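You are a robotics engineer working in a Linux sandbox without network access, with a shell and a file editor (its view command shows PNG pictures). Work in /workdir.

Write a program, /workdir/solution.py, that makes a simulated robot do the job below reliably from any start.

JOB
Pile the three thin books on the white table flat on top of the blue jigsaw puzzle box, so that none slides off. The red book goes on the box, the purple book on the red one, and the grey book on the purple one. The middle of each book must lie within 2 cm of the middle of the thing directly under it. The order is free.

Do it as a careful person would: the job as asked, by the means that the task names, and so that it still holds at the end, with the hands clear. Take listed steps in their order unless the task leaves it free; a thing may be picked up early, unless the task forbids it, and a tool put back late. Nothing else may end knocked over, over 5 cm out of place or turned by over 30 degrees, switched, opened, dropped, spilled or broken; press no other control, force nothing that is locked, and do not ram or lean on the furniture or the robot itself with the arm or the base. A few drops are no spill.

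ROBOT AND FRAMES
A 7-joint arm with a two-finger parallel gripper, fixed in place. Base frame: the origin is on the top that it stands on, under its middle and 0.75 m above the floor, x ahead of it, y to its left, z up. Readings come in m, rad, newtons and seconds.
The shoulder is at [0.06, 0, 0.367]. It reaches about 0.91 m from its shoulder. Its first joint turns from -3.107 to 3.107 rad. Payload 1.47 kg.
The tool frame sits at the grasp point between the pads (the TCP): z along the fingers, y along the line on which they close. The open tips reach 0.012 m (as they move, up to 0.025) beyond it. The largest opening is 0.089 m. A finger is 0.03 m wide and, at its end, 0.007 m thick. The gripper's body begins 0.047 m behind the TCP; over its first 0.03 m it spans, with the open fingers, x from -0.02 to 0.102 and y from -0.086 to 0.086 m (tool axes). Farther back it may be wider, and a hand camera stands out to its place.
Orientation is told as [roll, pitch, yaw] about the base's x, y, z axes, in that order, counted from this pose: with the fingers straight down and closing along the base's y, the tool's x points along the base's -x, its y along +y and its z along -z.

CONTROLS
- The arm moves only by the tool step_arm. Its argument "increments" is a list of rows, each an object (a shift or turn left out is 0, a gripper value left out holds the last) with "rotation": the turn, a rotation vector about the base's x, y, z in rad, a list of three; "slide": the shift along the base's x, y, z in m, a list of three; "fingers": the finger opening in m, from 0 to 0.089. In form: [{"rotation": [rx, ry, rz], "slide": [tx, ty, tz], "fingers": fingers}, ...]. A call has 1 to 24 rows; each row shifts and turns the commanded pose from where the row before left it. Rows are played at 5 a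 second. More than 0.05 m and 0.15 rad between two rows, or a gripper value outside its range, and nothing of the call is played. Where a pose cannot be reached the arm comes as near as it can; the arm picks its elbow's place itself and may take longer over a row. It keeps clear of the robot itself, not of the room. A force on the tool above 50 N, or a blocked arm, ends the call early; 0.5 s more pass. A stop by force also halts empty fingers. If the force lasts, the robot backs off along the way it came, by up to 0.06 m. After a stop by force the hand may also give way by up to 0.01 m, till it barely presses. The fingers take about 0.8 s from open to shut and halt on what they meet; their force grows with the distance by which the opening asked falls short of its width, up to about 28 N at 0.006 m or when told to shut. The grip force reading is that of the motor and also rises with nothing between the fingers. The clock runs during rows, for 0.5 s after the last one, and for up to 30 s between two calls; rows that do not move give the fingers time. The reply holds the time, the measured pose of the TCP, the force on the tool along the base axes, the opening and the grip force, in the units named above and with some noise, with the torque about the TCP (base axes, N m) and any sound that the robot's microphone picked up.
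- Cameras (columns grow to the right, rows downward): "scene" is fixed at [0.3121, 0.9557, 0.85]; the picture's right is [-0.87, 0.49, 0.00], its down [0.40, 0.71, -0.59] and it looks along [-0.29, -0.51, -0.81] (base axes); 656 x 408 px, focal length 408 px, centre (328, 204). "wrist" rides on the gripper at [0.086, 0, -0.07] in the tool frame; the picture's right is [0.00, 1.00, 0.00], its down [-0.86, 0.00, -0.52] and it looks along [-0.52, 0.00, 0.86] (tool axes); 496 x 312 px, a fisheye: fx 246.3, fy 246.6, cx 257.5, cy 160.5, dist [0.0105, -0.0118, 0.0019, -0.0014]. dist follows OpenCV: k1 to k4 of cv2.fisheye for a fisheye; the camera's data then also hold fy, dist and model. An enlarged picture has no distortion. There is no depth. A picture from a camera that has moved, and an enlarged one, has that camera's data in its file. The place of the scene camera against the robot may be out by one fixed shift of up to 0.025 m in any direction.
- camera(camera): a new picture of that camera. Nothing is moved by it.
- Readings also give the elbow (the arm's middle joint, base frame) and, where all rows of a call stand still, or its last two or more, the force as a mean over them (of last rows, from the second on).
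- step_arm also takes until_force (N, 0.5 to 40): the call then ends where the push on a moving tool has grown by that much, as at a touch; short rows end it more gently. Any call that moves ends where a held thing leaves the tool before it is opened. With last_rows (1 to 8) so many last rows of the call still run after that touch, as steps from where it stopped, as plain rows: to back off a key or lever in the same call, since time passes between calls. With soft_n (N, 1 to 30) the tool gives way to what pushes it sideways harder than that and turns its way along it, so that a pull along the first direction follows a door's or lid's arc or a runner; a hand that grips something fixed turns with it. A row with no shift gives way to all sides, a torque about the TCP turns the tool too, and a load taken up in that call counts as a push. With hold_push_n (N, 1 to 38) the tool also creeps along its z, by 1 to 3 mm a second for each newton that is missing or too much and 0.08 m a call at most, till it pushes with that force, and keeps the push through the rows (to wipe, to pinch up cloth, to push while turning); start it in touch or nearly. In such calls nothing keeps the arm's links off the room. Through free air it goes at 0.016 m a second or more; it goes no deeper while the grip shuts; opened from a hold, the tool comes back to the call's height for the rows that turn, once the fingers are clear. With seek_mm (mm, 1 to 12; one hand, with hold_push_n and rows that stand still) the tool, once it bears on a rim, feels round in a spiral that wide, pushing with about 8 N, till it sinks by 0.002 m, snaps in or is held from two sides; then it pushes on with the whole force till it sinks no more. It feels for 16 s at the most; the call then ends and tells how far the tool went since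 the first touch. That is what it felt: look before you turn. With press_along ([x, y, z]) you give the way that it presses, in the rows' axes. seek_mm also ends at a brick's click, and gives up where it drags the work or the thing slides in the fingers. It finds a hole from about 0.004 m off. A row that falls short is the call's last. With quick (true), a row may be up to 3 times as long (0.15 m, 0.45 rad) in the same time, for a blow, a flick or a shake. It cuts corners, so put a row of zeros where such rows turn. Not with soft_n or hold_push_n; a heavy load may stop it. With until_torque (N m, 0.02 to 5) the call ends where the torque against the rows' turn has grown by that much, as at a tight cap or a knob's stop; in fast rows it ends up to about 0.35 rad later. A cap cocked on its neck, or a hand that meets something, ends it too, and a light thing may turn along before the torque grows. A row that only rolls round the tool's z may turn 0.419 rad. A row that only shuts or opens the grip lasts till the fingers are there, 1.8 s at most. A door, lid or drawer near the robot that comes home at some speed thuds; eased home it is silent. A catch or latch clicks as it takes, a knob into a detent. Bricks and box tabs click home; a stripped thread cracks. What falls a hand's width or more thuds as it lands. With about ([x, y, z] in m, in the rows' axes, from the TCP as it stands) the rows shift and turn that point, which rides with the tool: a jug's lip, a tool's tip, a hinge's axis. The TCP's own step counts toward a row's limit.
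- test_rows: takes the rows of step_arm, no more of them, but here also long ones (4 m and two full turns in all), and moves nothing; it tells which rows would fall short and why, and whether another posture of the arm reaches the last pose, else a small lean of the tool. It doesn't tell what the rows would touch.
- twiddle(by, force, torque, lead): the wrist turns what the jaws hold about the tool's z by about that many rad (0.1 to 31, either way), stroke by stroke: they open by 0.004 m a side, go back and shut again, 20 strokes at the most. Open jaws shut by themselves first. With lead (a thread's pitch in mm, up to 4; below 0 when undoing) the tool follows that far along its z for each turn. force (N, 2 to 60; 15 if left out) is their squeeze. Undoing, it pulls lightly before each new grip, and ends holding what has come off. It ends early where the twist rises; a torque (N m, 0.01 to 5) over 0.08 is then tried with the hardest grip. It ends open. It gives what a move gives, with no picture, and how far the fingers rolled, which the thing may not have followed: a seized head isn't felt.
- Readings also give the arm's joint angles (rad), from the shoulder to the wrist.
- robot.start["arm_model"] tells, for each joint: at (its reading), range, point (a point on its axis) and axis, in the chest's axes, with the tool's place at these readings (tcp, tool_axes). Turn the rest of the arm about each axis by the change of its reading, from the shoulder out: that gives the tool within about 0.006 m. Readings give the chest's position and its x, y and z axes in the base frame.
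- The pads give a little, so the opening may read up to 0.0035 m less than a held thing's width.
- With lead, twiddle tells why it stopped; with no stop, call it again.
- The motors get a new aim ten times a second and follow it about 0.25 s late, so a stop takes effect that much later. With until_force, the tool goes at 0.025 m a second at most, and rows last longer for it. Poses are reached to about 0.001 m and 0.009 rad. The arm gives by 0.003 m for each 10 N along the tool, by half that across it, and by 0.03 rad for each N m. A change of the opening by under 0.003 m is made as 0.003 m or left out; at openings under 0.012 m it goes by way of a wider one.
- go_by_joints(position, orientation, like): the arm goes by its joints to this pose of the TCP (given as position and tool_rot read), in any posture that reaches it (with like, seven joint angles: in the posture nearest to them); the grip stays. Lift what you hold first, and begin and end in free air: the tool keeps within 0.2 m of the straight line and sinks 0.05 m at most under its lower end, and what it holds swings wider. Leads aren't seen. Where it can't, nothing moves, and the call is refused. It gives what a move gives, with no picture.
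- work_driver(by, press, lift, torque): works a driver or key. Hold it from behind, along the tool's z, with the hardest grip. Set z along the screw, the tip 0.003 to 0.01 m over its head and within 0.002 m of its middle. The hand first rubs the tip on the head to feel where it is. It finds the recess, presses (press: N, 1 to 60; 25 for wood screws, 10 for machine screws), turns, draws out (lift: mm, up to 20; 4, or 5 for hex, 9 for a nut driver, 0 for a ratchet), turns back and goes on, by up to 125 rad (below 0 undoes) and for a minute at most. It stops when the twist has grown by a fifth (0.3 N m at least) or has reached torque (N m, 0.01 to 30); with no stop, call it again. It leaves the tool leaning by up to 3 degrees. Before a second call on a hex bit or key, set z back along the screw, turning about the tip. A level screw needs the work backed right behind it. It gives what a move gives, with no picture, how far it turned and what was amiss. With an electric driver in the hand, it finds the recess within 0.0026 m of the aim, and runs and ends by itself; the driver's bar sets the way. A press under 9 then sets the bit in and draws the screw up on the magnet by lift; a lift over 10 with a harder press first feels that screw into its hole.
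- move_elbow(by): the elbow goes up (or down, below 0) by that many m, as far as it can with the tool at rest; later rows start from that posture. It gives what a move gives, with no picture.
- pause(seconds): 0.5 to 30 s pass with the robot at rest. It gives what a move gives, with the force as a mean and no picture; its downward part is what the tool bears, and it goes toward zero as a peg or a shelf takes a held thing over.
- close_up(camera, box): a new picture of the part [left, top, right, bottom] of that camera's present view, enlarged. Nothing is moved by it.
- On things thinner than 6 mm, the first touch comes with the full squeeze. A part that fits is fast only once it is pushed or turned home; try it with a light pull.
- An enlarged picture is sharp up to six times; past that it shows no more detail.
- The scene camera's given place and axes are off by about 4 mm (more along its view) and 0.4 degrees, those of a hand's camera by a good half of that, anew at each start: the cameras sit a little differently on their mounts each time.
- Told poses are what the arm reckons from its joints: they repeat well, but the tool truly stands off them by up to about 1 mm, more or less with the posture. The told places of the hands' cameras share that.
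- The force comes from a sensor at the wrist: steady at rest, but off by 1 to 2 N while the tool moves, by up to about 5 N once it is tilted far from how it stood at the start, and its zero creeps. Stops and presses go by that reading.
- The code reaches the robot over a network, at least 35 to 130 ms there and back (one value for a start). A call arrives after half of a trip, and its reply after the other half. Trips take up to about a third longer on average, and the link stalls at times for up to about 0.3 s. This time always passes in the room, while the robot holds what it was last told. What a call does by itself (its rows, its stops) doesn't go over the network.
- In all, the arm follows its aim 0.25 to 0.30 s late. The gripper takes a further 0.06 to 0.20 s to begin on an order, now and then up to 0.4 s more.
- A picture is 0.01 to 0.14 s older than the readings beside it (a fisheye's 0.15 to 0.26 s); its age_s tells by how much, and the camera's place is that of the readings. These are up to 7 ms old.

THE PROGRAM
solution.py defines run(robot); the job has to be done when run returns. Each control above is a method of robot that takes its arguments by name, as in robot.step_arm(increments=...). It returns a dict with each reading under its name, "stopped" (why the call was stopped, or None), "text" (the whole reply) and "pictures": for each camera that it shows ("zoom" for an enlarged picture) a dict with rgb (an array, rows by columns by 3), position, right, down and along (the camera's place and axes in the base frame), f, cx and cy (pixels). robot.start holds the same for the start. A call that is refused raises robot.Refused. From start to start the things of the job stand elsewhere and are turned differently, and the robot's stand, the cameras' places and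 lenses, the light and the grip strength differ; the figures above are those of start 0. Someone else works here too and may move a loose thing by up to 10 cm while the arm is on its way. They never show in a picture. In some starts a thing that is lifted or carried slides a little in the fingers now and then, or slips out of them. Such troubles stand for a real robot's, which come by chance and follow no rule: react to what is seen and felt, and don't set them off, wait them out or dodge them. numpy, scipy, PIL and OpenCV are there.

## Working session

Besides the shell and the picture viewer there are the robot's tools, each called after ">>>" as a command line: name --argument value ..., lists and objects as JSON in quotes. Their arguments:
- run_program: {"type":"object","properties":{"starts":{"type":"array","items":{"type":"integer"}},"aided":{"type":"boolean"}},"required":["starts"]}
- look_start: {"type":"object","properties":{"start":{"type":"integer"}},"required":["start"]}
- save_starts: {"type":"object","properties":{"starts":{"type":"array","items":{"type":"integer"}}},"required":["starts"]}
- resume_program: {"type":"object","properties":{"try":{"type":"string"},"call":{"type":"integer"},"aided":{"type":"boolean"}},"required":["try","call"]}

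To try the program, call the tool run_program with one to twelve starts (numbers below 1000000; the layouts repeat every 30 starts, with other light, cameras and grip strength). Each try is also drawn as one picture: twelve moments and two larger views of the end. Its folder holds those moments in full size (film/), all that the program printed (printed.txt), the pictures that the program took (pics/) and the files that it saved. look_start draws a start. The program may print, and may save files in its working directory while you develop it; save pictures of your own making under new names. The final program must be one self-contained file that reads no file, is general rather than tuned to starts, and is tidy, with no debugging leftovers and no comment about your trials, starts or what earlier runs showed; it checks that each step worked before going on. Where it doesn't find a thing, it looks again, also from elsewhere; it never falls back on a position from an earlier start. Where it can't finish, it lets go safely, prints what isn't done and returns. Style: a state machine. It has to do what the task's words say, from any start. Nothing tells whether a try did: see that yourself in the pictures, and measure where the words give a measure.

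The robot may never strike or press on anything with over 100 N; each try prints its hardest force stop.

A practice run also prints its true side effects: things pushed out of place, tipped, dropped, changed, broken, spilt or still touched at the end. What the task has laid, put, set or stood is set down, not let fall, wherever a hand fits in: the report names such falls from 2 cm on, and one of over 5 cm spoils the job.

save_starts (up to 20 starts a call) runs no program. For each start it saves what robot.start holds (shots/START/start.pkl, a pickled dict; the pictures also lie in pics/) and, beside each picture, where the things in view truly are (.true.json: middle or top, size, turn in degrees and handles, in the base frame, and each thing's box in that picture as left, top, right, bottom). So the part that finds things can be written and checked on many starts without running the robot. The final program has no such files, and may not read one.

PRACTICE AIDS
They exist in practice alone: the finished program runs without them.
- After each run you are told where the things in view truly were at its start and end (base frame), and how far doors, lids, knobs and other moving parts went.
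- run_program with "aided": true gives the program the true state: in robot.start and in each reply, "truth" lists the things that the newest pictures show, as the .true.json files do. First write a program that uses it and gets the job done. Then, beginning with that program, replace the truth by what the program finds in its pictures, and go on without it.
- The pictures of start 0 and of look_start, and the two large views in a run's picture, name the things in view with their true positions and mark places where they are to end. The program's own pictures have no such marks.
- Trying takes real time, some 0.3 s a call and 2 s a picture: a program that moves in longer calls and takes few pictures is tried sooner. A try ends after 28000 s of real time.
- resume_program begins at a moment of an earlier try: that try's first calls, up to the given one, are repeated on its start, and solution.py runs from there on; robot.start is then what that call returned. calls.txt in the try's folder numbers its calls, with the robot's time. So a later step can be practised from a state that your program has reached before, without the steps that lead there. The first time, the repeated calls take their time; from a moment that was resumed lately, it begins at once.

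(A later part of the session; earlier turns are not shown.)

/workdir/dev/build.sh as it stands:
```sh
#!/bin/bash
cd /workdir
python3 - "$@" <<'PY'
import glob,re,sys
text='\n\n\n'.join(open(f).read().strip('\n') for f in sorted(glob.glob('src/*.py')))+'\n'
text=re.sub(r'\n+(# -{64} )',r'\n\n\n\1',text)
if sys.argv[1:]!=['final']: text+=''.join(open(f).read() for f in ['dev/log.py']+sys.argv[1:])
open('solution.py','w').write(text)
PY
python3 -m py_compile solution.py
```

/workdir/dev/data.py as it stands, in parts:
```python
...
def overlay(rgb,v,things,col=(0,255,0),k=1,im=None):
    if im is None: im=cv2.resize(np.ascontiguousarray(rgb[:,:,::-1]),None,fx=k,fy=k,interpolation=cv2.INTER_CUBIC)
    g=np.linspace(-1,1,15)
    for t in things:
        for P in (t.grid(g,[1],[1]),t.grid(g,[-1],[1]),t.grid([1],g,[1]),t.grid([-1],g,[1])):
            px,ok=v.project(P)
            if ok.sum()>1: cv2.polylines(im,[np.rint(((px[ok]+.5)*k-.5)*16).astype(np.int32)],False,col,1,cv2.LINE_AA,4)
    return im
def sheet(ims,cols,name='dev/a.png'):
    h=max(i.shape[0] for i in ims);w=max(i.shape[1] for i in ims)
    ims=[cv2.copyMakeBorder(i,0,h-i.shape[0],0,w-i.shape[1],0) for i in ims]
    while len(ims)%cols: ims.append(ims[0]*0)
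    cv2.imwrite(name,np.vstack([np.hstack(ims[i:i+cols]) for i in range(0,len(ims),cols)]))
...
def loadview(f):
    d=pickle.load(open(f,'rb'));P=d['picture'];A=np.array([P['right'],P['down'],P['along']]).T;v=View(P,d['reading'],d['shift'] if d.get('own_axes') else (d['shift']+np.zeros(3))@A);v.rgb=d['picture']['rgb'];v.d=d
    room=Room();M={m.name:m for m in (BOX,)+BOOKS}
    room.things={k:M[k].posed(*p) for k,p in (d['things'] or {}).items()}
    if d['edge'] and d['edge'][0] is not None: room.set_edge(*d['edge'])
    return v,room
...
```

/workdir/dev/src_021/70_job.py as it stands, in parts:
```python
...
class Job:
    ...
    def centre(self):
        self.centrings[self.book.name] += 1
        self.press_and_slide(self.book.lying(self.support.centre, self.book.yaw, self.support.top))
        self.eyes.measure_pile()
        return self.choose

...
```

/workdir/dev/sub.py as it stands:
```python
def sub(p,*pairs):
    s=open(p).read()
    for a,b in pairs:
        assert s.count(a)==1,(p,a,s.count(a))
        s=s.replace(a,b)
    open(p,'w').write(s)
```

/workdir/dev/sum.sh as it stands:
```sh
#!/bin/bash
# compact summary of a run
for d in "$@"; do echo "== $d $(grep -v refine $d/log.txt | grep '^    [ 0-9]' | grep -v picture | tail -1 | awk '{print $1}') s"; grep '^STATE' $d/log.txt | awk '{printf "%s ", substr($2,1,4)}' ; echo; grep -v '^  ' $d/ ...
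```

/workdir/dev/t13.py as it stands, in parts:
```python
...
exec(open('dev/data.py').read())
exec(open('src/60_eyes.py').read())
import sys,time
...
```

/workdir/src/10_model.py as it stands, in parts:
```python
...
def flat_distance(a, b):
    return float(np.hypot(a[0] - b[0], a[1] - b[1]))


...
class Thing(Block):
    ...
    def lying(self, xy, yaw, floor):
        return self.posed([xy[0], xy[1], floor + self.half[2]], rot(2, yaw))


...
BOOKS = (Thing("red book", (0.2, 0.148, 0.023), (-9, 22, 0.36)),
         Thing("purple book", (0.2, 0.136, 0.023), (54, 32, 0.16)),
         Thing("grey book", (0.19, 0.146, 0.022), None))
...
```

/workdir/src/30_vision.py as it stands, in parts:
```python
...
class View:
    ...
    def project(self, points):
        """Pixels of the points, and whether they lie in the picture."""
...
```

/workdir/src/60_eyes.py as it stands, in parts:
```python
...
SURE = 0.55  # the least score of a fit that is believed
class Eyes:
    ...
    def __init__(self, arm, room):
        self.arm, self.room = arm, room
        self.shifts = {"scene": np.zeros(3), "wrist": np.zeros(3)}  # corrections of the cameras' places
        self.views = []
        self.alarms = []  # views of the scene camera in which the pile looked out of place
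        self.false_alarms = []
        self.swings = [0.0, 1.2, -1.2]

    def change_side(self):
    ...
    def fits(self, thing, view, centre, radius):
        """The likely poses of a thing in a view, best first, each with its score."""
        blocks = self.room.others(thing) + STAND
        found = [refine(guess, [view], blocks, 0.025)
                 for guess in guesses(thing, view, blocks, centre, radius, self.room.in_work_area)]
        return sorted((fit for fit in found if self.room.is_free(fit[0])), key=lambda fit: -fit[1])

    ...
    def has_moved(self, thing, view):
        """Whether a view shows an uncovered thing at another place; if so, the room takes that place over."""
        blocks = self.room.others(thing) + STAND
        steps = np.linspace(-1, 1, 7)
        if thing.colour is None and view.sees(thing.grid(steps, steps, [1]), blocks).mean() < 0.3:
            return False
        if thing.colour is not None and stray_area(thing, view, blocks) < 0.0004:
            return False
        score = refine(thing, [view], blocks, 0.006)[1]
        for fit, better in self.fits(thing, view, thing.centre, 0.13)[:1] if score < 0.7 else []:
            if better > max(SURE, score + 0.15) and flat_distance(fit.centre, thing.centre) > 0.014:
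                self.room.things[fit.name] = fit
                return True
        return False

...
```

```bash
cd /workdir; cat src/50_arm.py; cat dev/sub.py
```

```text
# ---------------------------------------------------------------- the robot's controls


class Setback(Exception):
    """A step did not work out as planned."""


class Arm:
    """Moves the robot and keeps its newest readings."""

    def __init__(self, robot):
        self.robot, self.reading = robot, robot.start

    @property
    def pose(self):
        axes = Rotation.from_euler("xyz", self.reading["tool_rot"]).as_matrix() @ TOOL_DOWN
        return np.array(self.reading["position"]), axes

    @property
    def posture(self):
        return np.array(self.reading["joint angles"])

    @property
    def opening(self):
        return self.reading["gripper_width"]

    def call(self, control, **arguments):
        try:
            self.reading = getattr(self.robot, control)(**arguments)
        except self.robot.Refused as refusal:
            raise Setback(f"{control} was refused: {refusal}") from refusal
        return self.reading

    def load(self):
        """The force and the moment on the tool, at rest."""
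        reading = self.call("pause", seconds=0.5)
        return np.array([reading["ft_force"], reading["moment"]])

    def view(self, camera, shift):
        return View(self.robot.camera(camera=camera)["pictures"][camera], self.reading, shift)

    def follow(self, poses, opening=None, **guards):
        """Play one row for each step between poses; returns whether all of them ran."""
        rows = [{"slide": (b[0] - a[0]).tolist(), "rotation": turn_between(a[1], b[1]).tolist()}
                for a, b in zip(poses, poses[1:])]
        if opening is not None:
            rows[0]["fingers"] = opening
        return not any(self.call("step_arm", increments=rows[i:i + 24], **guards)["stopped"]
                       for i in range(0, len(rows), 24))

    def move(self, *poses, step=0.025, opening=None, **guards):
        return self.follow(between(self.pose, *poses, step=step, turn=0.08), opening, **guards)

    def grip(self, opening):
        self.follow([self.pose] * 2, opening)

    def hop(self, posture):
        position, axes = forward(posture)["tool"]
        orientation = Rotation.from_matrix(axes @ TOOL_DOWN).as_euler("xyz")
        self.call("go_by_joints", position=position.tolist(), orientation=orientation.tolist(), like=posture.tolist())
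        if self.reading["stopped"]:
            raise Setback(f"the arm was stopped: {self.reading['stopped']}")

    def travel(self, posture, blocks):
        """Take the empty hand to a posture."""
        route = plan_travel(self.posture, posture, max(self.opening, 0.02), blocks)
        if route is None:
            raise Setback("there is no free way for the arm")
        for start, goal in zip([self.posture] + route, route):
            for stop in np.linspace(start, goal, 2 + int(np.abs(goal - start)[:6].max() / 1.0))[1:]:
                self.hop(stop)

def sub(p,*pairs):
    s=open(p).read()
    for a,b in pairs:
        assert s.count(a)==1,(p,a,s.count(a))
        s=s.replace(a,b)
    open(p,'w').write(s)
```

```bash
cd /workdir; cat > dev/t18.py <<'E'
exec(open('dev/data.py').read())
ims=[]
for n in (21,44,45,49):
    v,room=loadview(f'runs/026_start64/view{n:03d}.pkl')
    g=BOOKS[2].lying((.296,.161),0,0)
    im=overlay(v.rgb,v,[],k=3)
    px=v.project(g.centre[None])[0][0]*3
    x,y=int(px[0]),int(px[1])
    raw=im[max(y-200,0):y+200,max(x-240,0):x+240].copy()
    im=overlay(v.rgb,v,[g],k=3); im=overlay(v.rgb,v,[BOOKS[2].lying((.314,.144),np.pi/2,0)],(0,0,255),k=3,im=im)
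    ims+= [raw,im[max(y-200,0):y+200,max(x-240,0):x+240]]
sheet(ims[:4]+ims[6:],2)
E
OMP_NUM_THREADS=1 python3 dev/t18.py
```

```text
(no output)
```

View /workdir/dev/a.png

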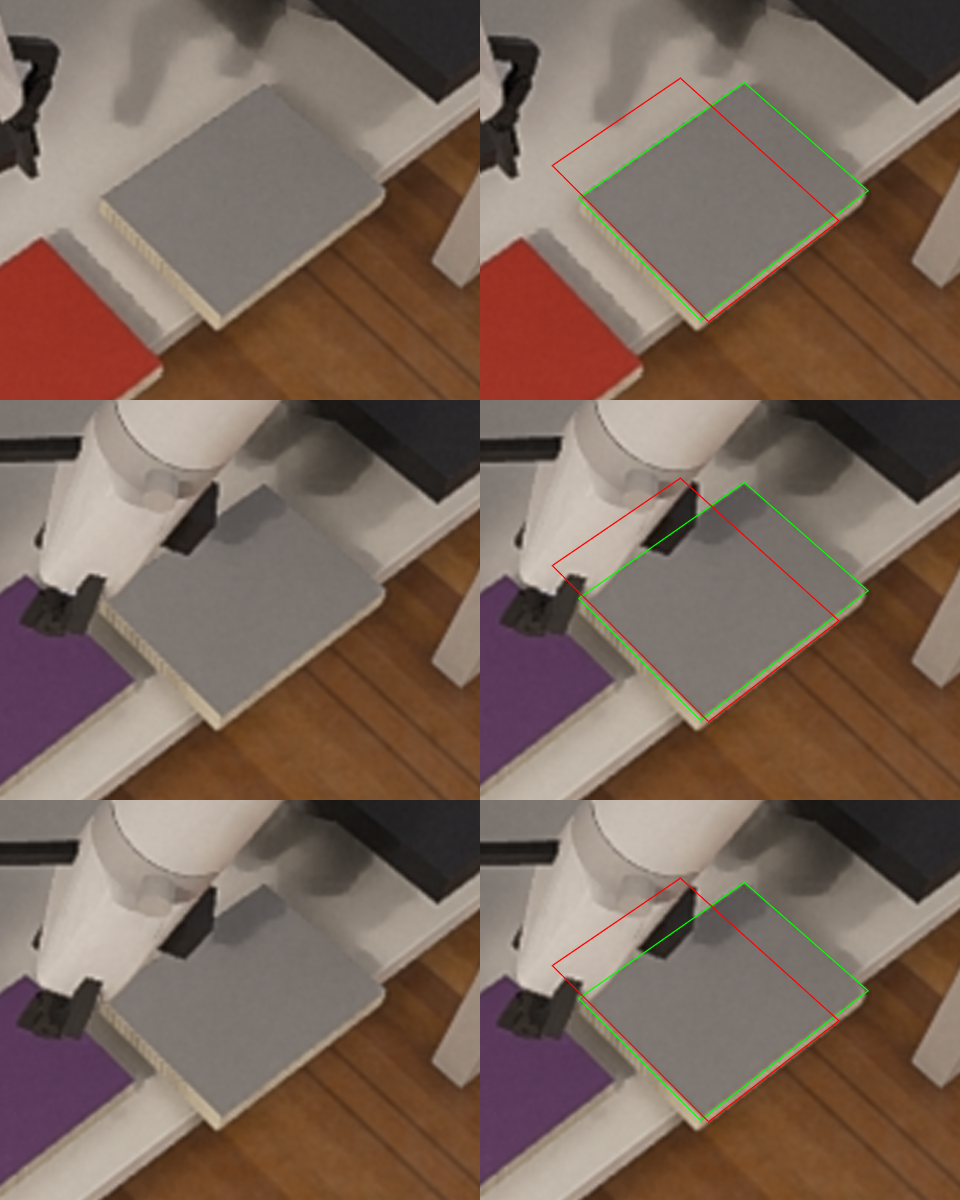

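```bash
cd /workdir; cp -r src dev/src_026; python3 - <<'E'
exec(open('dev/sub.py').read())
sub('src/60_eyes.py',
('''        self.false_alarms = []
        self.swings''','''        self.false_alarms = []
        self.sightings = collections.defaultdict(list)  # where each book has seemed to be moved to
        self.swings'''),
('''        """Whether a view shows an uncovered thing at another place; if so, the room takes that place over."""''',
 '''        """Whether a view shows an uncovered thing at a new place; if so, the room takes that place over."""'''),
('''        for fit, better in self.fits(thing, view, thing.centre, 0.13)[:1] if score < 0.7 else []:
            if better > max(SURE, score + 0.15) and flat_distance(fit.centre, thing.centre) > 0.014:
                self.room.things[fit.name] = fit
''','''        known = [thing.centre] + self.sightings[thing.name]
        for fit, better in self.fits(thing, view, thing.centre, 0.13)[:1] if score < 0.7 else []:
            if better > max(SURE, score + 0.15) and all(flat_distance(fit.centre, place) > 0.014 for place in known):
                self.sightings[fit.name].append(fit.centre)
                self.room.things[fit.name] = fit
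'''))
E
dev/build.sh; cat src/40_plan.py
```

```text
# ---------------------------------------------------------------- planning

EDGE_DEPTH = 0.028  # how far inside the table's edge the middle of a book stays when it is slid out
LEAST_GRIP, MOST_GRIP = 0.026, 0.035  # the depth of the pads on a book
FINGER_ROOM = 0.008  # between the lower finger and the edge that the book juts out over
LAY_TILT = np.radians(5)
GRASP_OPENING, RELEASE_OPENING = 0.055, 0.058

Pick = collections.namedtuple("Pick", "book way posture")  # the book at the edge, the hand's way, its first posture


def posture_costs(pose, blocks):
    """The postures at a pose that keep the links clear, and how awkward each is."""
    q = postures(*pose)
    if not len(q):
        return q, np.zeros(0)
    room = gap(*link_balls(q), blocks)
    to_limit = np.minimum(q - JOINT_LIMITS[:, 0], JOINT_LIMITS[:, 1] - q)
    costs = (0.4 * q[:, 2] ** 2 + 0.1 * q[:, 4] ** 2
             + (ramp(to_limit, 0.4, 0) ** 2).sum(1) + 2 * ramp(room, 0.06, 0.015) ** 2)
    return q[room > 0.015], costs[room > 0.015]


def track(poses, blocks, start=None):
    """A smooth run of postures through closely spaced poses, or None."""
    q, costs = posture_costs(poses[0], blocks) if start is None else (np.array([start]), np.zeros(1))
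    layers, links = [q], []
    for pose in poses[1:]:
        q, own = posture_costs(pose, blocks)
        if not len(q) or not len(layers[-1]):
            return None
        steps = np.abs(q[:, None] - layers[-1])
        totals = costs + 8 * (steps ** 2).sum(-1) + np.where(steps.max(-1) > 0.45, np.inf, 0)
        layers.append(q)
        links.append(totals.argmin(1))
        costs = totals.min(1) + own
    if not np.isfinite(costs).any():
        return None
    chosen = [costs.argmin()]
    for link in reversed(links):
        chosen.append(link[chosen[-1]])
    return [layer[i] for layer, i in zip(layers, reversed(chosen))]


def between(*poses, step=0.035, turn=0.12):
    """Evenly spaced poses along straight legs."""
    out = [poses[0]]
    for (p0, r0), (p1, r1) in zip(poses, poses[1:]):
        spin = turn_between(r0, r1)
        count = int(np.ceil(max(np.linalg.norm(p1 - p0) / step, np.linalg.norm(spin) / turn, 1e-6)))
        out += [(p0 + (p1 - p0) * k / count, turned(spin * k / count) @ r0) for k in range(1, count + 1)]
    return out


def stacked(poses):
    return np.array([pose[0] for pose in poses]), np.array([pose[1] for pose in poses])


def plan_travel(start, goal, opening, blocks):
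    """Postures between which the empty hand goes freely, by its joints, from one posture to another."""
    def free(a, b):
        q = np.linspace(a, b, 12 + int(25 * np.abs(b - a).max()))
        room = np.minimum(gap(*link_balls(q), blocks), hand_gap(forward(q)["tool"], opening, blocks))
        from_ends = np.minimum(*(np.abs(q - end).max(1) for end in (a, b)))
        return (room > np.minimum(0.03, min(room[0], room[-1]) - 0.004 + 0.03 * from_ends)).all()

    def raised(q):
        found = [q]
        for rise, inward in ((0.07, 0), (0.15, 0), (0.1, 0.08), (0.2, 0.1), (0.15, -0.08)):
            position, axes = forward(q)["tool"]
            options = posture_costs((position + UP * rise - direction(q[0]) * inward, axes), blocks)[0]
            if len(options):
                found.append(options[np.abs(options - q).sum(1).argmin()])
        return found

    ups, downs = [q for q in raised(start) if free(start, q)], [q for q in raised(goal) if free(q, goal)]
    upright = [np.array([q[0], 0.1, q[2], 1.8, 0, 0.7, q[6]]) for q in (start, goal)]
    middles = [[], upright[:1], upright[1:], [np.mean(upright, 0)], upright]
    routes = [[start, up] + middle + [down, goal] for up in ups for down in downs for middle in middles]
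    for route in sorted(routes, key=lambda r: np.linalg.norm(np.diff(r, axis=0), axis=1).sum()):
        if all(free(a, b) for a, b in zip(route[1:-2], route[2:-1])):
            return [b for a, b in zip(route, route[1:]) if np.abs(b - a).max() > 1e-6]
    return None


def plan_looks(target, height, blocks, swing=0.0):
    """Postures, best first, from which the hand camera looks down on a point."""
    found = []
    for lean, off in itertools.product(np.radians([21, 10, 32, 0, 43, 55]), np.radians(range(-90, 91, 30))):
        heading = bearing(target - SHOULDER) + off
        axes = hanging_hand(heading, lean)
        eye = target + height * (UP - np.tan(lean - np.radians(21)) * direction(heading))
        pose = eye - axes @ HAND_CAMERA, axes
        if hand_gap(pose, OPEN, blocks) > 0.03:
            q, costs = posture_costs(pose, blocks)
            if len(q):
                cost = costs.min() + 4 * abs(lean - np.radians(21)) + 0.4 * abs(off - swing)
                found.append((cost, q[costs.argmin()]))
    return [q for _, q in sorted(found, key=lambda option: option[0])]


def slide_is_free(room, book, target, margin=0.006):
    """Whether a book can slide straight to a target without meeting a thing, and lie there with a margin."""
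    steps = np.linspace(-1, 1, 13)
    rim = np.r_[book.grid(steps, [-1, 1], [0]), book.grid([-1, 1], steps, [0])]
    count = 2 + int(flat_distance(book.centre, target.centre) / 0.015)
    shifts = np.linspace(np.zeros(3), target.centre - book.centre, count)
    blocks = [block for block in room.obstacles(book, *room.riders(book)) if block.top > book.centre[2]]
    room_left = gap(rim + shifts[:, None], 0.0, blocks)
    return (room_left > min(0.006, room_left[0] - 0.002)).all() and room_left[-1] > margin


def plan_slide(room, book, target):
    """How shut fingertips on a book slide it to a target: (posture above it, pose at the touch) or None."""
    shift, riders = (target.centre - book.centre) * LEVEL, room.riders(book)
    spots = book.grid(np.linspace(-0.8, 0.8, 17), np.linspace(-0.75, 0.75, 13), [1])
    usable = np.minimum(room.footing(book, spots), room.footing(target, spots + shift)) > 0.035
    for rider in riders:
        usable &= rider.inset(spots) < -0.024
    spots = spots[usable]
    if not len(spots):
        return None
    blocks = room.obstacles(book, *riders)
    radial = bearing(book.centre + shift / 2 - SHOULDER)
    aim = book.centre
    if not book.is_level:  # a leaning book follows the fingertips only if they press near where it is propped up
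        high = spots[spots[:, 2] >= np.median(spots[:, 2])]
        from_prop = gap(high[:, None], 0.0, room.others(book) + STAND) + 0.1 * np.linalg.norm(high - aim, axis=1)
        aim = aim + 0.85 * (high[from_prop.argmin()] - aim)
    options = itertools.product(np.radians([10, 0, 22, 35, 48]), np.radians(range(-90, 91, 30)), (0, 0.03, 0.06))
    for lean, off, nearer in sorted(options, key=lambda o: 2 * abs(o[0] - 0.17) + 0.5 * abs(o[1]) + 20 * o[2]):
        axes = hanging_hand(radial + off, lean)
        spot = spots[np.linalg.norm(spots - aim + nearer * direction(radial), axis=1).argmin()]
        low_corner = -0.015 * np.sign(round(axes[:, 0] @ book.axes[:, 2], 2))
        touch = spot - axes @ np.array([low_corner, 0, fingertip(0.0)]), axes
        end = shifted(touch, shift + UP * (target.top - spot[2]))
        way = between(shifted(touch, 0.05 * UP), touch, end, shifted(end, 0.05 * UP))
        if (hand_gap(stacked(way), 0.0, blocks).min() > 0.012 and hand_gap(way[0], 0.0, [book]) > 0.03
                and all(hand_gap(touch, 0.0, [rider]) > 0.006 for rider in riders)):
            run = track(way, blocks)
            if run is not None and min(q[3] for q in run) > 0.9 and max(q[3] for q in run) < 2.75:
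                return run[0], touch
    return None


def grasp_way(room, book, quarter, slant, offset):
    """The poses (above, before, at) of a level hand that takes a book by a jutting side, or None.

    `quarter` picks the side, `slant` turns the fingers from square to it, `offset` shifts them along it.
    """
    heading = book.yaw + quarter * np.pi / 2
    inward, sideways, fingers = direction(heading), direction(heading + np.pi / 2), direction(heading + slant)
    axes = level_hand(heading + slant, np.sign(np.cross(UP, fingers) @ (room.out + 0.1 * room.along)))
    position = book.centre + offset * sideways
    corners = position + fingertip(0.023) * fingers + np.outer([-0.016, 0.016], axes[:, 0])
    reach = ((corners - book.centre) @ inward).max() + book.half[quarter % 2]
    back = max((room.depth(corners).max() + FINGER_ROOM) / -(inward @ room.out), reach - MOST_GRIP)
    if reach - back < LEAST_GRIP or np.abs((corners - book.centre) @ sideways).max() > book.half[1 - quarter % 2]:
        return None
    pose = position - back * inward, axes
    before = shifted(pose, -fingers * (reach - back + 0.018) / np.cos(slant))
    way = [shifted(before, 0.11 * UP), before, pose]
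    poses = stacked(between(*way, step=0.015))
    if (hand_gap(poses, GRASP_OPENING, room.obstacles(book)).min() < 0.006
            or hand_gap(poses, GRASP_OPENING, [book]).min() < 0.004):
        return None
    return way if len(postures(*pose)) and track(between(*way[::-1]), room.obstacles(book)) else None


class Laying:
    """One way to lay a held book on a support: the tool's pose as the book touches, and the way out afterwards.

    The book's far side goes down first. `quarter` and `skew` turn it against the support, `sideways` shifts it
    along the support's edge, and the hand leaves along its fingers (`back_out`) or square to that edge.
    """

    def __init__(self, held, support, quarter, skew, sideways, back_out):
        grip = held.local(np.zeros(3))[:2]
        axis = np.argmax(np.abs(grip) - held.half[:2])
        heading = support.yaw + quarter * np.pi / 2 + skew
        inward, across = direction(heading), direction(heading + np.pi / 2)
        yaw = heading - axis * np.pi / 2 + np.pi * (grip[axis] > 0)
        book = held.lying(support.centre + sideways * across, yaw, support.top)
        pads = placed_balls(*tool_at(held, book), hand_balls(0.023)[:12])[0]
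        depth = book.half[axis] - np.abs(book.local(pads)[:, axis]).min()
        backs = np.arange(0, 0.25, 0.001)
        outside = support.inset(pads - backs[:, None, None] * inward).max(1) < -FINGER_ROOM - 0.003
        self.book = book = book.moved(-backs[outside.argmax()] * inward)
        self.centred = book.lying(support.centre, yaw, support.top)
        self.margin = support.inset(book.centre)
        self.cost = 1.2 * (quarter % 2 != axis) + 4 * abs(skew) + 12 * abs(sideways) + 0.05 * back_out
        hinge = book.centre + inward * book.half[axis] - UP * book.half[2]
        self.pose = tool_at(held, book.tipped(hinge, LAY_TILT * across))
        fingers = direction(bearing(self.pose[1][:, 2]))
        self.hover = shifted(self.pose, 0.025 * UP)
        self.away = shifted(self.pose, -(depth + 0.017) * (fingers / (fingers @ inward) if back_out else inward))
        self.clear = shifted(self.away, 0.09 * UP)

    def fits(self, room, slack):
        way, blocks = (self.hover, self.pose, self.away, self.clear), room.obstacles(self.book)
        return (self.margin > 0.02 - slack and len(postures(*self.pose)) > 0
                and slide_is_free(room, self.centred, self.book, 0.015 - slack)
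                and hand_gap(stacked(between(*way, step=0.015)), RELEASE_OPENING, blocks).min() > 0.007 - slack
                and track(between(*way), blocks) is not None)


def plan_carry(room, held, pose, laying, start=None):
    """Postures that carry a held book, level and low over the table, from a pose to above its support."""
    blocks = room.obstacles(held)
    steps = np.linspace(-1, 1, 7)
    points = held.grid(steps, steps, [-1, 1])
    points = np.c_[points, np.zeros(len(points))]
    for extra in (0.0, 0.03, 0.075):
        height = max(laying.hover[0][2] + extra, pose[0][2])
        ends = [shifted(end, UP * (height - end[0][2])) for end in (pose, laying.hover)]
        straight = between(*ends)
        outward = direction(bearing(ends[0][0] + ends[1][0] - 2 * SHOULDER))
        for bow in (0.0, -0.06, 0.06):
            bends = np.sin(np.linspace(0, np.pi, len(straight)))
            across = [shifted(step, bow * bend * outward) for step, bend in zip(straight, bends)]
            if (hand_gap(stacked(across), 0.023, blocks).min() < 0.018
                    or gap(*placed_balls(*stacked(across), points), blocks).min() < 0.014):
                continue
            poses = between(pose, ends[0])[:-1] + across + between(ends[1], laying.hover)[1:]
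            rest = between(laying.hover, laying.pose, laying.away)[1:]
            run = track(poses + rest, blocks, start)
            if run is not None:
                return run[:len(poses)]
    return None


def plan_layings(room, held, support, slack=0.0):
    """The best few ways to lay a held book on a support; `slack` narrows the margins that they keep."""
    choices = itertools.product(range(4), np.radians([0, -12, 12, -25, 25]), (0, -0.035, 0.035), (False, True))
    layings = sorted((Laying(held, support, *choice) for choice in choices), key=lambda laying: laying.cost)
    return list(itertools.islice((laying for laying in layings if laying.fits(room, slack)), 6))


def plan_transfer(room, held, pose, layings, start=None):
    """The first of some layings that a held book can be carried to from a pose: (laying, postures) or None."""
    for laying in layings:
        run = plan_carry(room, held, pose, laying, start)
        if run is not None:
            return laying, run
    return None


def plan_route(room, book, target):
    """Where a book slides first on its way to a target: there, or to a place from which that is free, or None."""
    if slide_is_free(room, book, target):
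        return target
    spots = [book.lying(room.point(place, depth), book.yaw, 0.0)
             for place in np.arange(0.2, 0.8, 0.04) for depth in np.arange(0.05, FREE_DEPTH - 0.1, 0.04)]
    spots.sort(key=lambda spot: flat_distance(book.centre, spot.centre) + flat_distance(spot.centre, target.centre))
    return next((spot for spot in spots if flat_distance(spot.centre, SHOULDER) < 0.72
                 and slide_is_free(room, spot, target) and slide_is_free(room, book, spot)), None)


def plan_pick(room, book, support, straight=True):
    """Where on the table's edge to take a book, and how, so that it can be laid down: a Pick or None."""
    here = book.centre @ room.along
    places = [(-1.0, book)] if room.depth(book.centre) < 0.065 else []
    for place in here + np.arange(-0.7, 0.6, 0.02):
        target = book.lying(room.point(place, EDGE_DEPTH), book.yaw, 0.0)
        if 0.15 < place < 0.65 and slide_is_free(room, book if straight else target, target, 0.02):
            places.append((1.5 * abs(place - here), target))
    quarters = [quarter for quarter in range(4) if direction(book.yaw + quarter * np.pi / 2) @ room.out < -0.3]
    slants, offsets = np.radians([0, 15, -15, 28, -28, 38, -38, 48, -48]), (0, 0.03, -0.03, 0.048, -0.048)
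    grips = itertools.product(quarters, slants, offsets)
    options = sorted(((cost + 0.6 * (grip[0] % 2 == 0) + 0.8 * abs(grip[1]) + (grip[2] / 0.038) ** 4, i, grip)
                      for grip in grips for i, (cost, _) in enumerate(places)), key=lambda option: option[0])
    layings, failures, least, best = {}, collections.Counter(), np.inf, None
    for cost, i, grip in options:
        hopeless = grip in layings and (not layings[grip] or cost + layings[grip][0].cost >= least)
        way = None if hopeless or cost >= least or failures[grip] > 2 else grasp_way(room, places[i][1], *grip)
        if way is None:
            continue
        held = in_tool(places[i][1], way[-1])
        if grip not in layings:
            layings[grip] = plan_layings(room, held, support)
        transfer = plan_transfer(room, held, way[-1], [each for each in layings[grip] if cost + each.cost < least])
        if transfer is None:
            failures[grip] += 1
        else:
            backward, blocks = between(*way[::-1]), room.obstacles(book)
            run = track(backward, blocks, transfer[1][0]) or track(backward, blocks)
            least, best = cost + transfer[0].cost, Pick(places[i][1], way, run[-1])
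    return best


def plan_sliding_off(room, book):
    """The nearest free place on the table to which a book can be slid off what it has fallen on, or None."""
    options, least = [], min(0.035, room.depth(book.centre))
    for way in map(direction, np.radians(range(0, 360, 10))):
        last = room.settled(book)
        for length in np.arange(0.01, 0.4, 0.01):
            step = room.settled(book.moved(length * way))
            if step.top > last.top + 0.004 or not least < room.depth(step.centre) < FREE_DEPTH - 0.1:
                break
            last = step
            if step.bottom < 0.001 and slide_is_free(room, step, step, 0.008):
                options.append((length + 0.1 * (not slide_is_free(room, step, step, 0.018)), step))
                if slide_is_free(room, step, step, 0.018):
                    break
    options.sort(key=lambda option: option[0])
    return next((target for _, target in options if plan_slide(room, book, target)), None)


def plan_approach(room, book, support):
    """A Pick of the book where it lies, or else the next place on its way to one, or None."""
    for straight in (True, False):
        pick = plan_pick(room, book, support, straight)
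        if pick is not None:
            return pick if pick.book is book else plan_route(room, book, pick.book)
    return None


def plan_making_room(room, book, support):
    """A slide of another book that opens this one's way to the pile: that book at its new place, or None."""
    loose = [other for other in room.others(book, BOX) if room.under(other) is None]
    if loose and plan_approach(room.without(*loose), book, support):
        shifts = [along * room.along - inward * room.out for inward in (0, 0.1, 0.2)
                  for along in (0, 0.08, -0.08, 0.16, -0.16, 0.28, -0.28) if along or inward]
        targets = [other.moved(shift) for shift in sorted(shifts, key=np.linalg.norm) for other in loose]
    elif support.name != BOX.name:
        targets = [support.moved(0.045 * direction(support.yaw + quarter * np.pi / 2)) for quarter in (1, 3, 0, 2)]
    else:
        return None
    for rest, target in itertools.product((room, room.without(*loose))[:1 + bool(loose)], targets):
        other = room.things[target.name]
        if (room.footing(other, target.centre) > 0.022 and slide_is_free(room, other, target)
                and flat_distance(target.centre, SHOULDER) < 0.8 and plan_slide(room, other, target)):
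            trial = rest.with_thing(target)
            if plan_approach(trial, book, trial.things[support.name]):
                return target
    return None


def plan_step(room, book, support):
    """What comes next on a book's way to the pile: a Pick, the new place of a book that is to be slid, or None."""
    if not book.is_level or room.under(book) is not None:
        return plan_sliding_off(room, book)
    return plan_approach(room, book, support) or plan_making_room(room, book, support)
```

>>> run_program --starts '[64,222,223,224,225,226,227,228,229,230]'

```text
start 64: the program ran to its end; ended at 573 s after 325 calls; force stops 0; side effects: none; picture: runs/027_start64/film.png
truly, at the start (base frame, m): book mountain roads middle [0.55, 0.16, 0.012], turned -90.0 degrees; box of jigsaw puzzle middle [0.553, -0.26, 0.03], turned -124.0 degrees; book garden stories middle [0.8, 0.16, 0.012], turned -90.0 degrees; book desert cooking middle [0.295, 0.16, 0.011], turned -90.0 degrees; lid middle [0.45, -0.52, 0.159], turned 180.0 degrees; paint can middle [0.45, -0.52, 0.079], turned 180.0 degrees; white sample tile middle [0.65, -0.53, 0.02], turned 87.0 degrees; white sample tile middle [0.65, -0.53, 0.012], turned 88.0 degrees; white sample tile middle [0.65, -0.53, 0.004], turned 93.0 degrees
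truly, at the end (base frame, m): book mountain roads middle [0.554, -0.261, 0.071], turned -87.0 degrees; box of jigsaw puzzle middle [0.553, -0.26, 0.03], turned -124.0 degrees; book garden stories middle [0.552, -0.257, 0.094], turned -93.0 degrees; book desert cooking middle [0.551, -0.257, 0.117], turned -93.0 degrees; lid middle [0.45, -0.52, 0.159], turned 180.0 degrees; paint can middle [0.45, -0.52, 0.079], turned 180.0 degrees
slide: something has been moved
lay: something has been moved
Done: the three books are piled on the box.

start 222: the program ran to its end; ended at 381 s after 231 calls; force stops 0; side effects: none; picture: runs/027_start222/film.png
truly, at the start (base frame, m): book mountain roads middle [0.467, 0.17, 0.012], turned 135.0 degrees; box of jigsaw puzzle middle [0.213, 0.366, 0.03], turned 126.0 degrees; book garden stories middle [0.29, -0.007, 0.012], turned 135.0 degrees; book desert cooking middle [0.647, 0.35, 0.011], turned 135.0 degrees
truly, at the end (base frame, m): book mountain roads middle [0.217, 0.363, 0.071], turned -140.0 degrees; box of jigsaw puzzle middle [0.213, 0.366, 0.03], turned 126.0 degrees; book garden stories middle [0.218, 0.364, 0.094], turned -136.0 degrees; book desert cooking middle [0.219, 0.365, 0.117], turned -136.0 degrees; lid middle [0.056, 0.721, 0.159], turned 45.0 degrees; white sample tile middle [-0.092, 0.587, 0.02], turned -48.0 degrees
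Done: the three books are piled on the box.

start 223: the program ran to its end; ended at 355 s after 231 calls; force stops 0; side effects: none; picture: runs/027_start223/film.png
truly, at the start (base frame, m): book mountain roads middle [0.467, 0.17, 0.012], turned 135.0 degrees; box of jigsaw puzzle middle [0.249, 0.509, 0.03], turned 166.0 degrees; book garden stories middle [0.29, -0.007, 0.012], turned 135.0 degrees; book desert cooking middle [0.647, 0.35, 0.011], turned 135.0 degrees; lid middle [0.056, 0.721, 0.159], turned 45.0 degrees
truly, at the end (base frame, m): book mountain roads middle [0.25, 0.513, 0.071], turned -108.0 degrees; box of jigsaw puzzle middle [0.249, 0.509, 0.03], turned 166.0 degrees; book garden stories middle [0.251, 0.514, 0.094], turned -110.0 degrees; book desert cooking middle [0.25, 0.515, 0.117], turned -110.0 degrees; lid middle [0.056, 0.721, 0.159], turned 45.0 degrees; paint can middle [0.056, 0.721, 0.079], turned 45.0 degrees
truly, parts that move: hand vacuum power button slides from 0 (shut) to 2 (open) mm: -0 at the start, -0 to -0 on the way, -0 at the end
Done: the three books are piled on the box.

start 224: the program ran to its end; ended at 445 s after 292 calls; force stops 0; side effects: none; picture: runs/027_start224/film.png
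truly, at the start (base frame, m): book mountain roads middle [0.502, 0.205, 0.012], turned 135.0 degrees; box of jigsaw puzzle middle [0.228, 0.296, 0.03], turned 152.0 degrees; book garden stories middle [0.325, 0.028, 0.012], turned 135.0 degrees; book desert cooking middle [0.682, 0.386, 0.011], turned 135.0 degrees
truly, at the end (base frame, m): book mountain roads middle [0.226, 0.298, 0.071], turned -48.0 degrees; box of jigsaw puzzle middle [0.228, 0.296, 0.03], turned 152.0 degrees; book garden stories middle [0.225, 0.3, 0.094], turned -31.0 degrees; book desert cooking middle [0.221, 0.302, 0.117], turned -31.0 degrees
slide: something has been moved
carry: there is no way to lay the purple book down
Done: the three books are piled on the box.

start 225: the program ran to its end; ended at 437 s after 278 calls; force stops 0; side effects: none; picture: runs/027_start225/film.png
truly, at the start (base frame, m): book mountain roads middle [0.467, 0.241, 0.012], turned 135.0 degrees; box of jigsaw puzzle middle [0.14, 0.491, 0.03], turned 134.0 degrees; book garden stories middle [0.29, 0.064, 0.012], turned 135.0 degrees; book desert cooking middle [0.647, 0.421, 0.011], turned 135.0 degrees
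truly, at the end (base frame, m): book mountain roads middle [0.145, 0.488, 0.071], turned -140.0 degrees; box of jigsaw puzzle middle [0.139, 0.492, 0.03], turned 134.0 degrees; book garden stories middle [0.145, 0.49, 0.094], turned -146.0 degrees; book desert cooking middle [0.148, 0.489, 0.117], turned -146.0 degrees; lid middle [0.056, 0.792, 0.159], turned 45.0 degrees; paint can middle [0.056, 0.792, 0.079], turned 45.0 degrees
grasp: something has been moved
Done: the three books are piled on the box.

start 226: the program ran to its end; ended at 363 s after 246 calls; force stops 0; side effects: none; picture: runs/027_start226/film.png
truly, at the start (base frame, m): book mountain roads middle [0.467, 0.17, 0.012], turned 135.0 degrees; box of jigsaw puzzle middle [0.373, 0.477, 0.03], turned 68.0 degrees; book garden stories middle [0.29, -0.007, 0.012], turned 135.0 degrees; book desert cooking middle [0.647, 0.35, 0.011], turned 135.0 degrees
truly, at the end (base frame, m): book mountain roads middle [0.371, 0.48, 0.071], turned -7.0 degrees; box of jigsaw puzzle middle [0.373, 0.477, 0.03], turned 68.0 degrees; book garden stories middle [0.371, 0.48, 0.094], turned -12.0 degrees; book desert cooking middle [0.368, 0.48, 0.117], turned -12.0 degrees
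slide: something has been moved
Done: the three books are piled on the box.

start 227: the program ran to its end; ended at 384 s after 268 calls; force stops 0; side effects: none; picture: runs/027_start227/film.png
truly, at the start (base frame, m): book mountain roads middle [0.55, 0.16, 0.012], turned -90.0 degrees; box of jigsaw puzzle middle [0.264, -0.181, 0.03], turned -116.0 degrees; book garden stories middle [0.8, 0.16, 0.012], turned -90.0 degrees; book desert cooking middle [0.295, 0.16, 0.011], turned -90.0 degrees
truly, at the end (base frame, m): book mountain roads middle [0.262, -0.183, 0.071], turned -119.0 degrees; box of jigsaw puzzle middle [0.264, -0.181, 0.03], turned -116.0 degrees; book garden stories middle [0.262, -0.183, 0.094], turned -154.0 degrees; book desert cooking middle [0.263, -0.182, 0.117], turned -151.0 degrees; hand vacuum power button middle [0.049, -0.423, 0.152], slid to -0.0 (shut 0.0, open 0.002); lid middle [0.45, -0.52, 0.159], turned 180.0 degrees
truly, parts that move: hand vacuum power button slides from 0 (shut) to 2 (open) mm: -0 at the start, -0 to -0 on the way, -0 at the end
Done: the three books are piled on the box.

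start 228: the program ran to its end; ended at 454 s after 293 calls; force stops 0; side effects: none; picture: runs/027_start228/film.png
truly, at the start (base frame, m): book mountain roads middle [0.55, 0.16, 0.012], turned -90.0 degrees; box of jigsaw puzzle middle [0.399, -0.241, 0.03], turned -114.0 degrees; book garden stories middle [0.8, 0.16, 0.012], turned -90.0 degrees; book desert cooking middle [0.295, 0.16, 0.011], turned -90.0 degrees; lid middle [0.45, -0.52, 0.159], turned 180.0 degrees; paint can middle [0.45, -0.52, 0.079], turned 180.0 degrees
truly, at the end (base frame, m): book mountain roads middle [0.399, -0.244, 0.071], turned 131.0 degrees; box of jigsaw puzzle middle [0.399, -0.241, 0.03], turned -115.0 degrees; book garden stories middle [0.401, -0.247, 0.094], turned -12.0 degrees; book desert cooking middle [0.404, -0.25, 0.117], turned -12.0 degrees; lid middle [0.45, -0.52, 0.159], turned 180.0 degrees; paint can middle [0.45, -0.52, 0.079], turned 180.0 degrees
truly, parts that move: hand vacuum power button slides from 0 (shut) to 2 (open) mm: -0 at the start, -0 to -0 on the way, -0 at the end
carry: the grey book is not between the fingers
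Done: the three books are piled on the box.

start 229: the program ran to its end; ended at 433 s after 294 calls; force stops 0; side effects: none; picture: runs/027_start229/film.png
truly, at the start (base frame, m): book mountain roads middle [0.467, 0.17, 0.012], turned 135.0 degrees; box of jigsaw puzzle middle [0.405, 0.561, 0.03], turned -13.0 degrees; book garden stories middle [0.29, -0.007, 0.012], turned 135.0 degrees; book desert cooking middle [0.647, 0.35, 0.011], turned 135.0 degrees; lid middle [0.056, 0.721, 0.159], turned 45.0 degrees; paint can middle [0.056, 0.721, 0.079], turned 45.0 degrees
truly, at the end (base frame, m): book mountain roads middle [0.406, 0.564, 0.071], turned -33.0 degrees; box of jigsaw puzzle middle [0.405, 0.561, 0.03], turned -13.0 degrees; book garden stories middle [0.403, 0.564, 0.094], turned 171.0 degrees; book desert cooking middle [0.405, 0.566, 0.117], turned 171.0 degrees; hand vacuum power button middle [0.408, 0.936, 0.152], slid to -0.0 (shut 0.0, open 0.002)
truly, parts that move: hand vacuum power button slides from 0 (shut) to 2 (open) mm: -0 at the start, -0 to -0 on the way, -0 at the end
carry: the purple book is not between the fingers
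Done: the three books are piled on the box.

start 230: the program ran to its end; ended at 415 s after 248 calls; force stops 0; side effects: none; picture: runs/027_start230/film.png
truly, at the start (base frame, m): book mountain roads middle [0.502, 0.205, 0.012], turned 135.0 degrees; box of jigsaw puzzle middle [0.466, 0.557, 0.03], turned -80.0 degrees; book garden stories middle [0.325, 0.028, 0.012], turned 135.0 degrees; book desert cooking middle [0.682, 0.386, 0.011], turned 135.0 degrees; lid middle [0.092, 0.757, 0.159], turned 45.0 degrees; white sample tile middle [-0.057, 0.622, 0.02], turned -48.0 degrees; green sample tile middle [-0.149, 0.53, 0.02], turned -47.0 degrees; white sample tile middle [-0.057, 0.622, 0.012], turned -47.0 degrees; green sample tile middle [-0.149, 0.53, 0.012], turned -42.0 degrees; white sample tile middle [-0.057, 0.622, 0.004], turned -42.0 degrees; green sample tile middle [-0.149, 0.53, 0.004], turned -47.0 degrees
truly, at the end (base frame, m): book mountain roads middle [0.468, 0.557, 0.071], turned -102.0 degrees; box of jigsaw puzzle middle [0.466, 0.557, 0.03], turned -80.0 degrees; book garden stories middle [0.466, 0.56, 0.094], turned -118.0 degrees; book desert cooking middle [0.462, 0.563, 0.117], turned -118.0 degrees
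slide: something has been moved
Done: the three books are piled on the box.
```

```bash
cd /workdir; dev/sum.sh runs/027_start*
```

```text
== runs/027_start222 380.5 s
surv loca plan slid plan gras lift carr lay cent loca plan slid plan gras lift carr lay cent loca plan slid plan gras lift carr lay cent insp let_ 
Done: the three books are piled on the box.
== runs/027_start223 354.9 s
surv loca plan slid plan gras lift carr lay cent loca plan slid plan gras lift carr lay cent loca plan slid plan gras lift carr lay cent insp let_ 
Done: the three books are piled on the box.
== runs/027_start224 445.2 s
surv loca plan slid plan gras lift carr lay cent cent loca plan slid reco revi loca plan slid plan gras lift carr reco put_ reco revi loca plan gras lift carr lay cent loca plan slid plan gras lift carr lay cent insp let_ 
slide: something has been moved
carry: there is no way to lay the purple book down
Done: the three books are piled on the box.
== runs/027_start225 436.7 s
surv loca plan slid plan gras reco revi loca plan slid plan gras lift carr lay cent loca plan slid plan gras lift carr lay cent loca plan slid plan gras lift carr lay cent insp let_ 
grasp: something has been moved
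Done: the three books are piled on the box.
== runs/027_start226 363.2 s
surv loca plan slid reco revi loca plan slid plan gras lift carr lay cent loca plan slid plan gras lift carr lay cent loca plan slid plan gras lift carr lay cent insp let_ 
slide: something has been moved
Done: the three books are piled on the box.
== runs/027_start227 384.1 s
surv loca plan slid plan gras lift carr lay cent cent loca plan slid plan gras lift carr lay cent loca plan slid plan gras lift carr lay cent insp let_ 
Done: the three books are piled on the box.
== runs/027_start228 454.0 s
surv loca plan slid plan gras lift carr lay cent loca plan slid plan slid plan gras lift carr lay cent loca plan slid plan gras lift carr reco sear revi loca plan slid plan gras lift carr lay cent insp let_ 
carry: the grey book is not between the fingers
Done: the three books are piled on the box.
== runs/027_start229 433.2 s
surv loca plan slid plan gras lift carr lay cent cent loca plan slid plan gras lift carr reco sear revi loca plan slid plan gras lift carr lay cent loca plan slid plan gras lift carr lay cent insp let_ 
carry: the purple book is not between the fingers
Done: the three books are piled on the box.
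== runs/027_start230 414.5 s
surv loca plan slid reco revi loca plan slid plan gras lift carr lay cent loca plan slid plan gras lift carr lay cent loca plan slid plan gras lift carr lay cent insp let_ 
slide: something has been moved
Done: the three books are piled on the box.
== runs/027_start64 573.2 s
surv loca plan slid reco revi loca plan slid plan gras lift carr lay reco put_ reco revi loca plan slid plan gras lift carr lay cent loca plan slid plan gras lift carr lay cent loca plan slid plan gras lift carr lay cent insp let_ 
slide: something has been moved
lay: something has been moved
Done: the three books are piled on the box.
```

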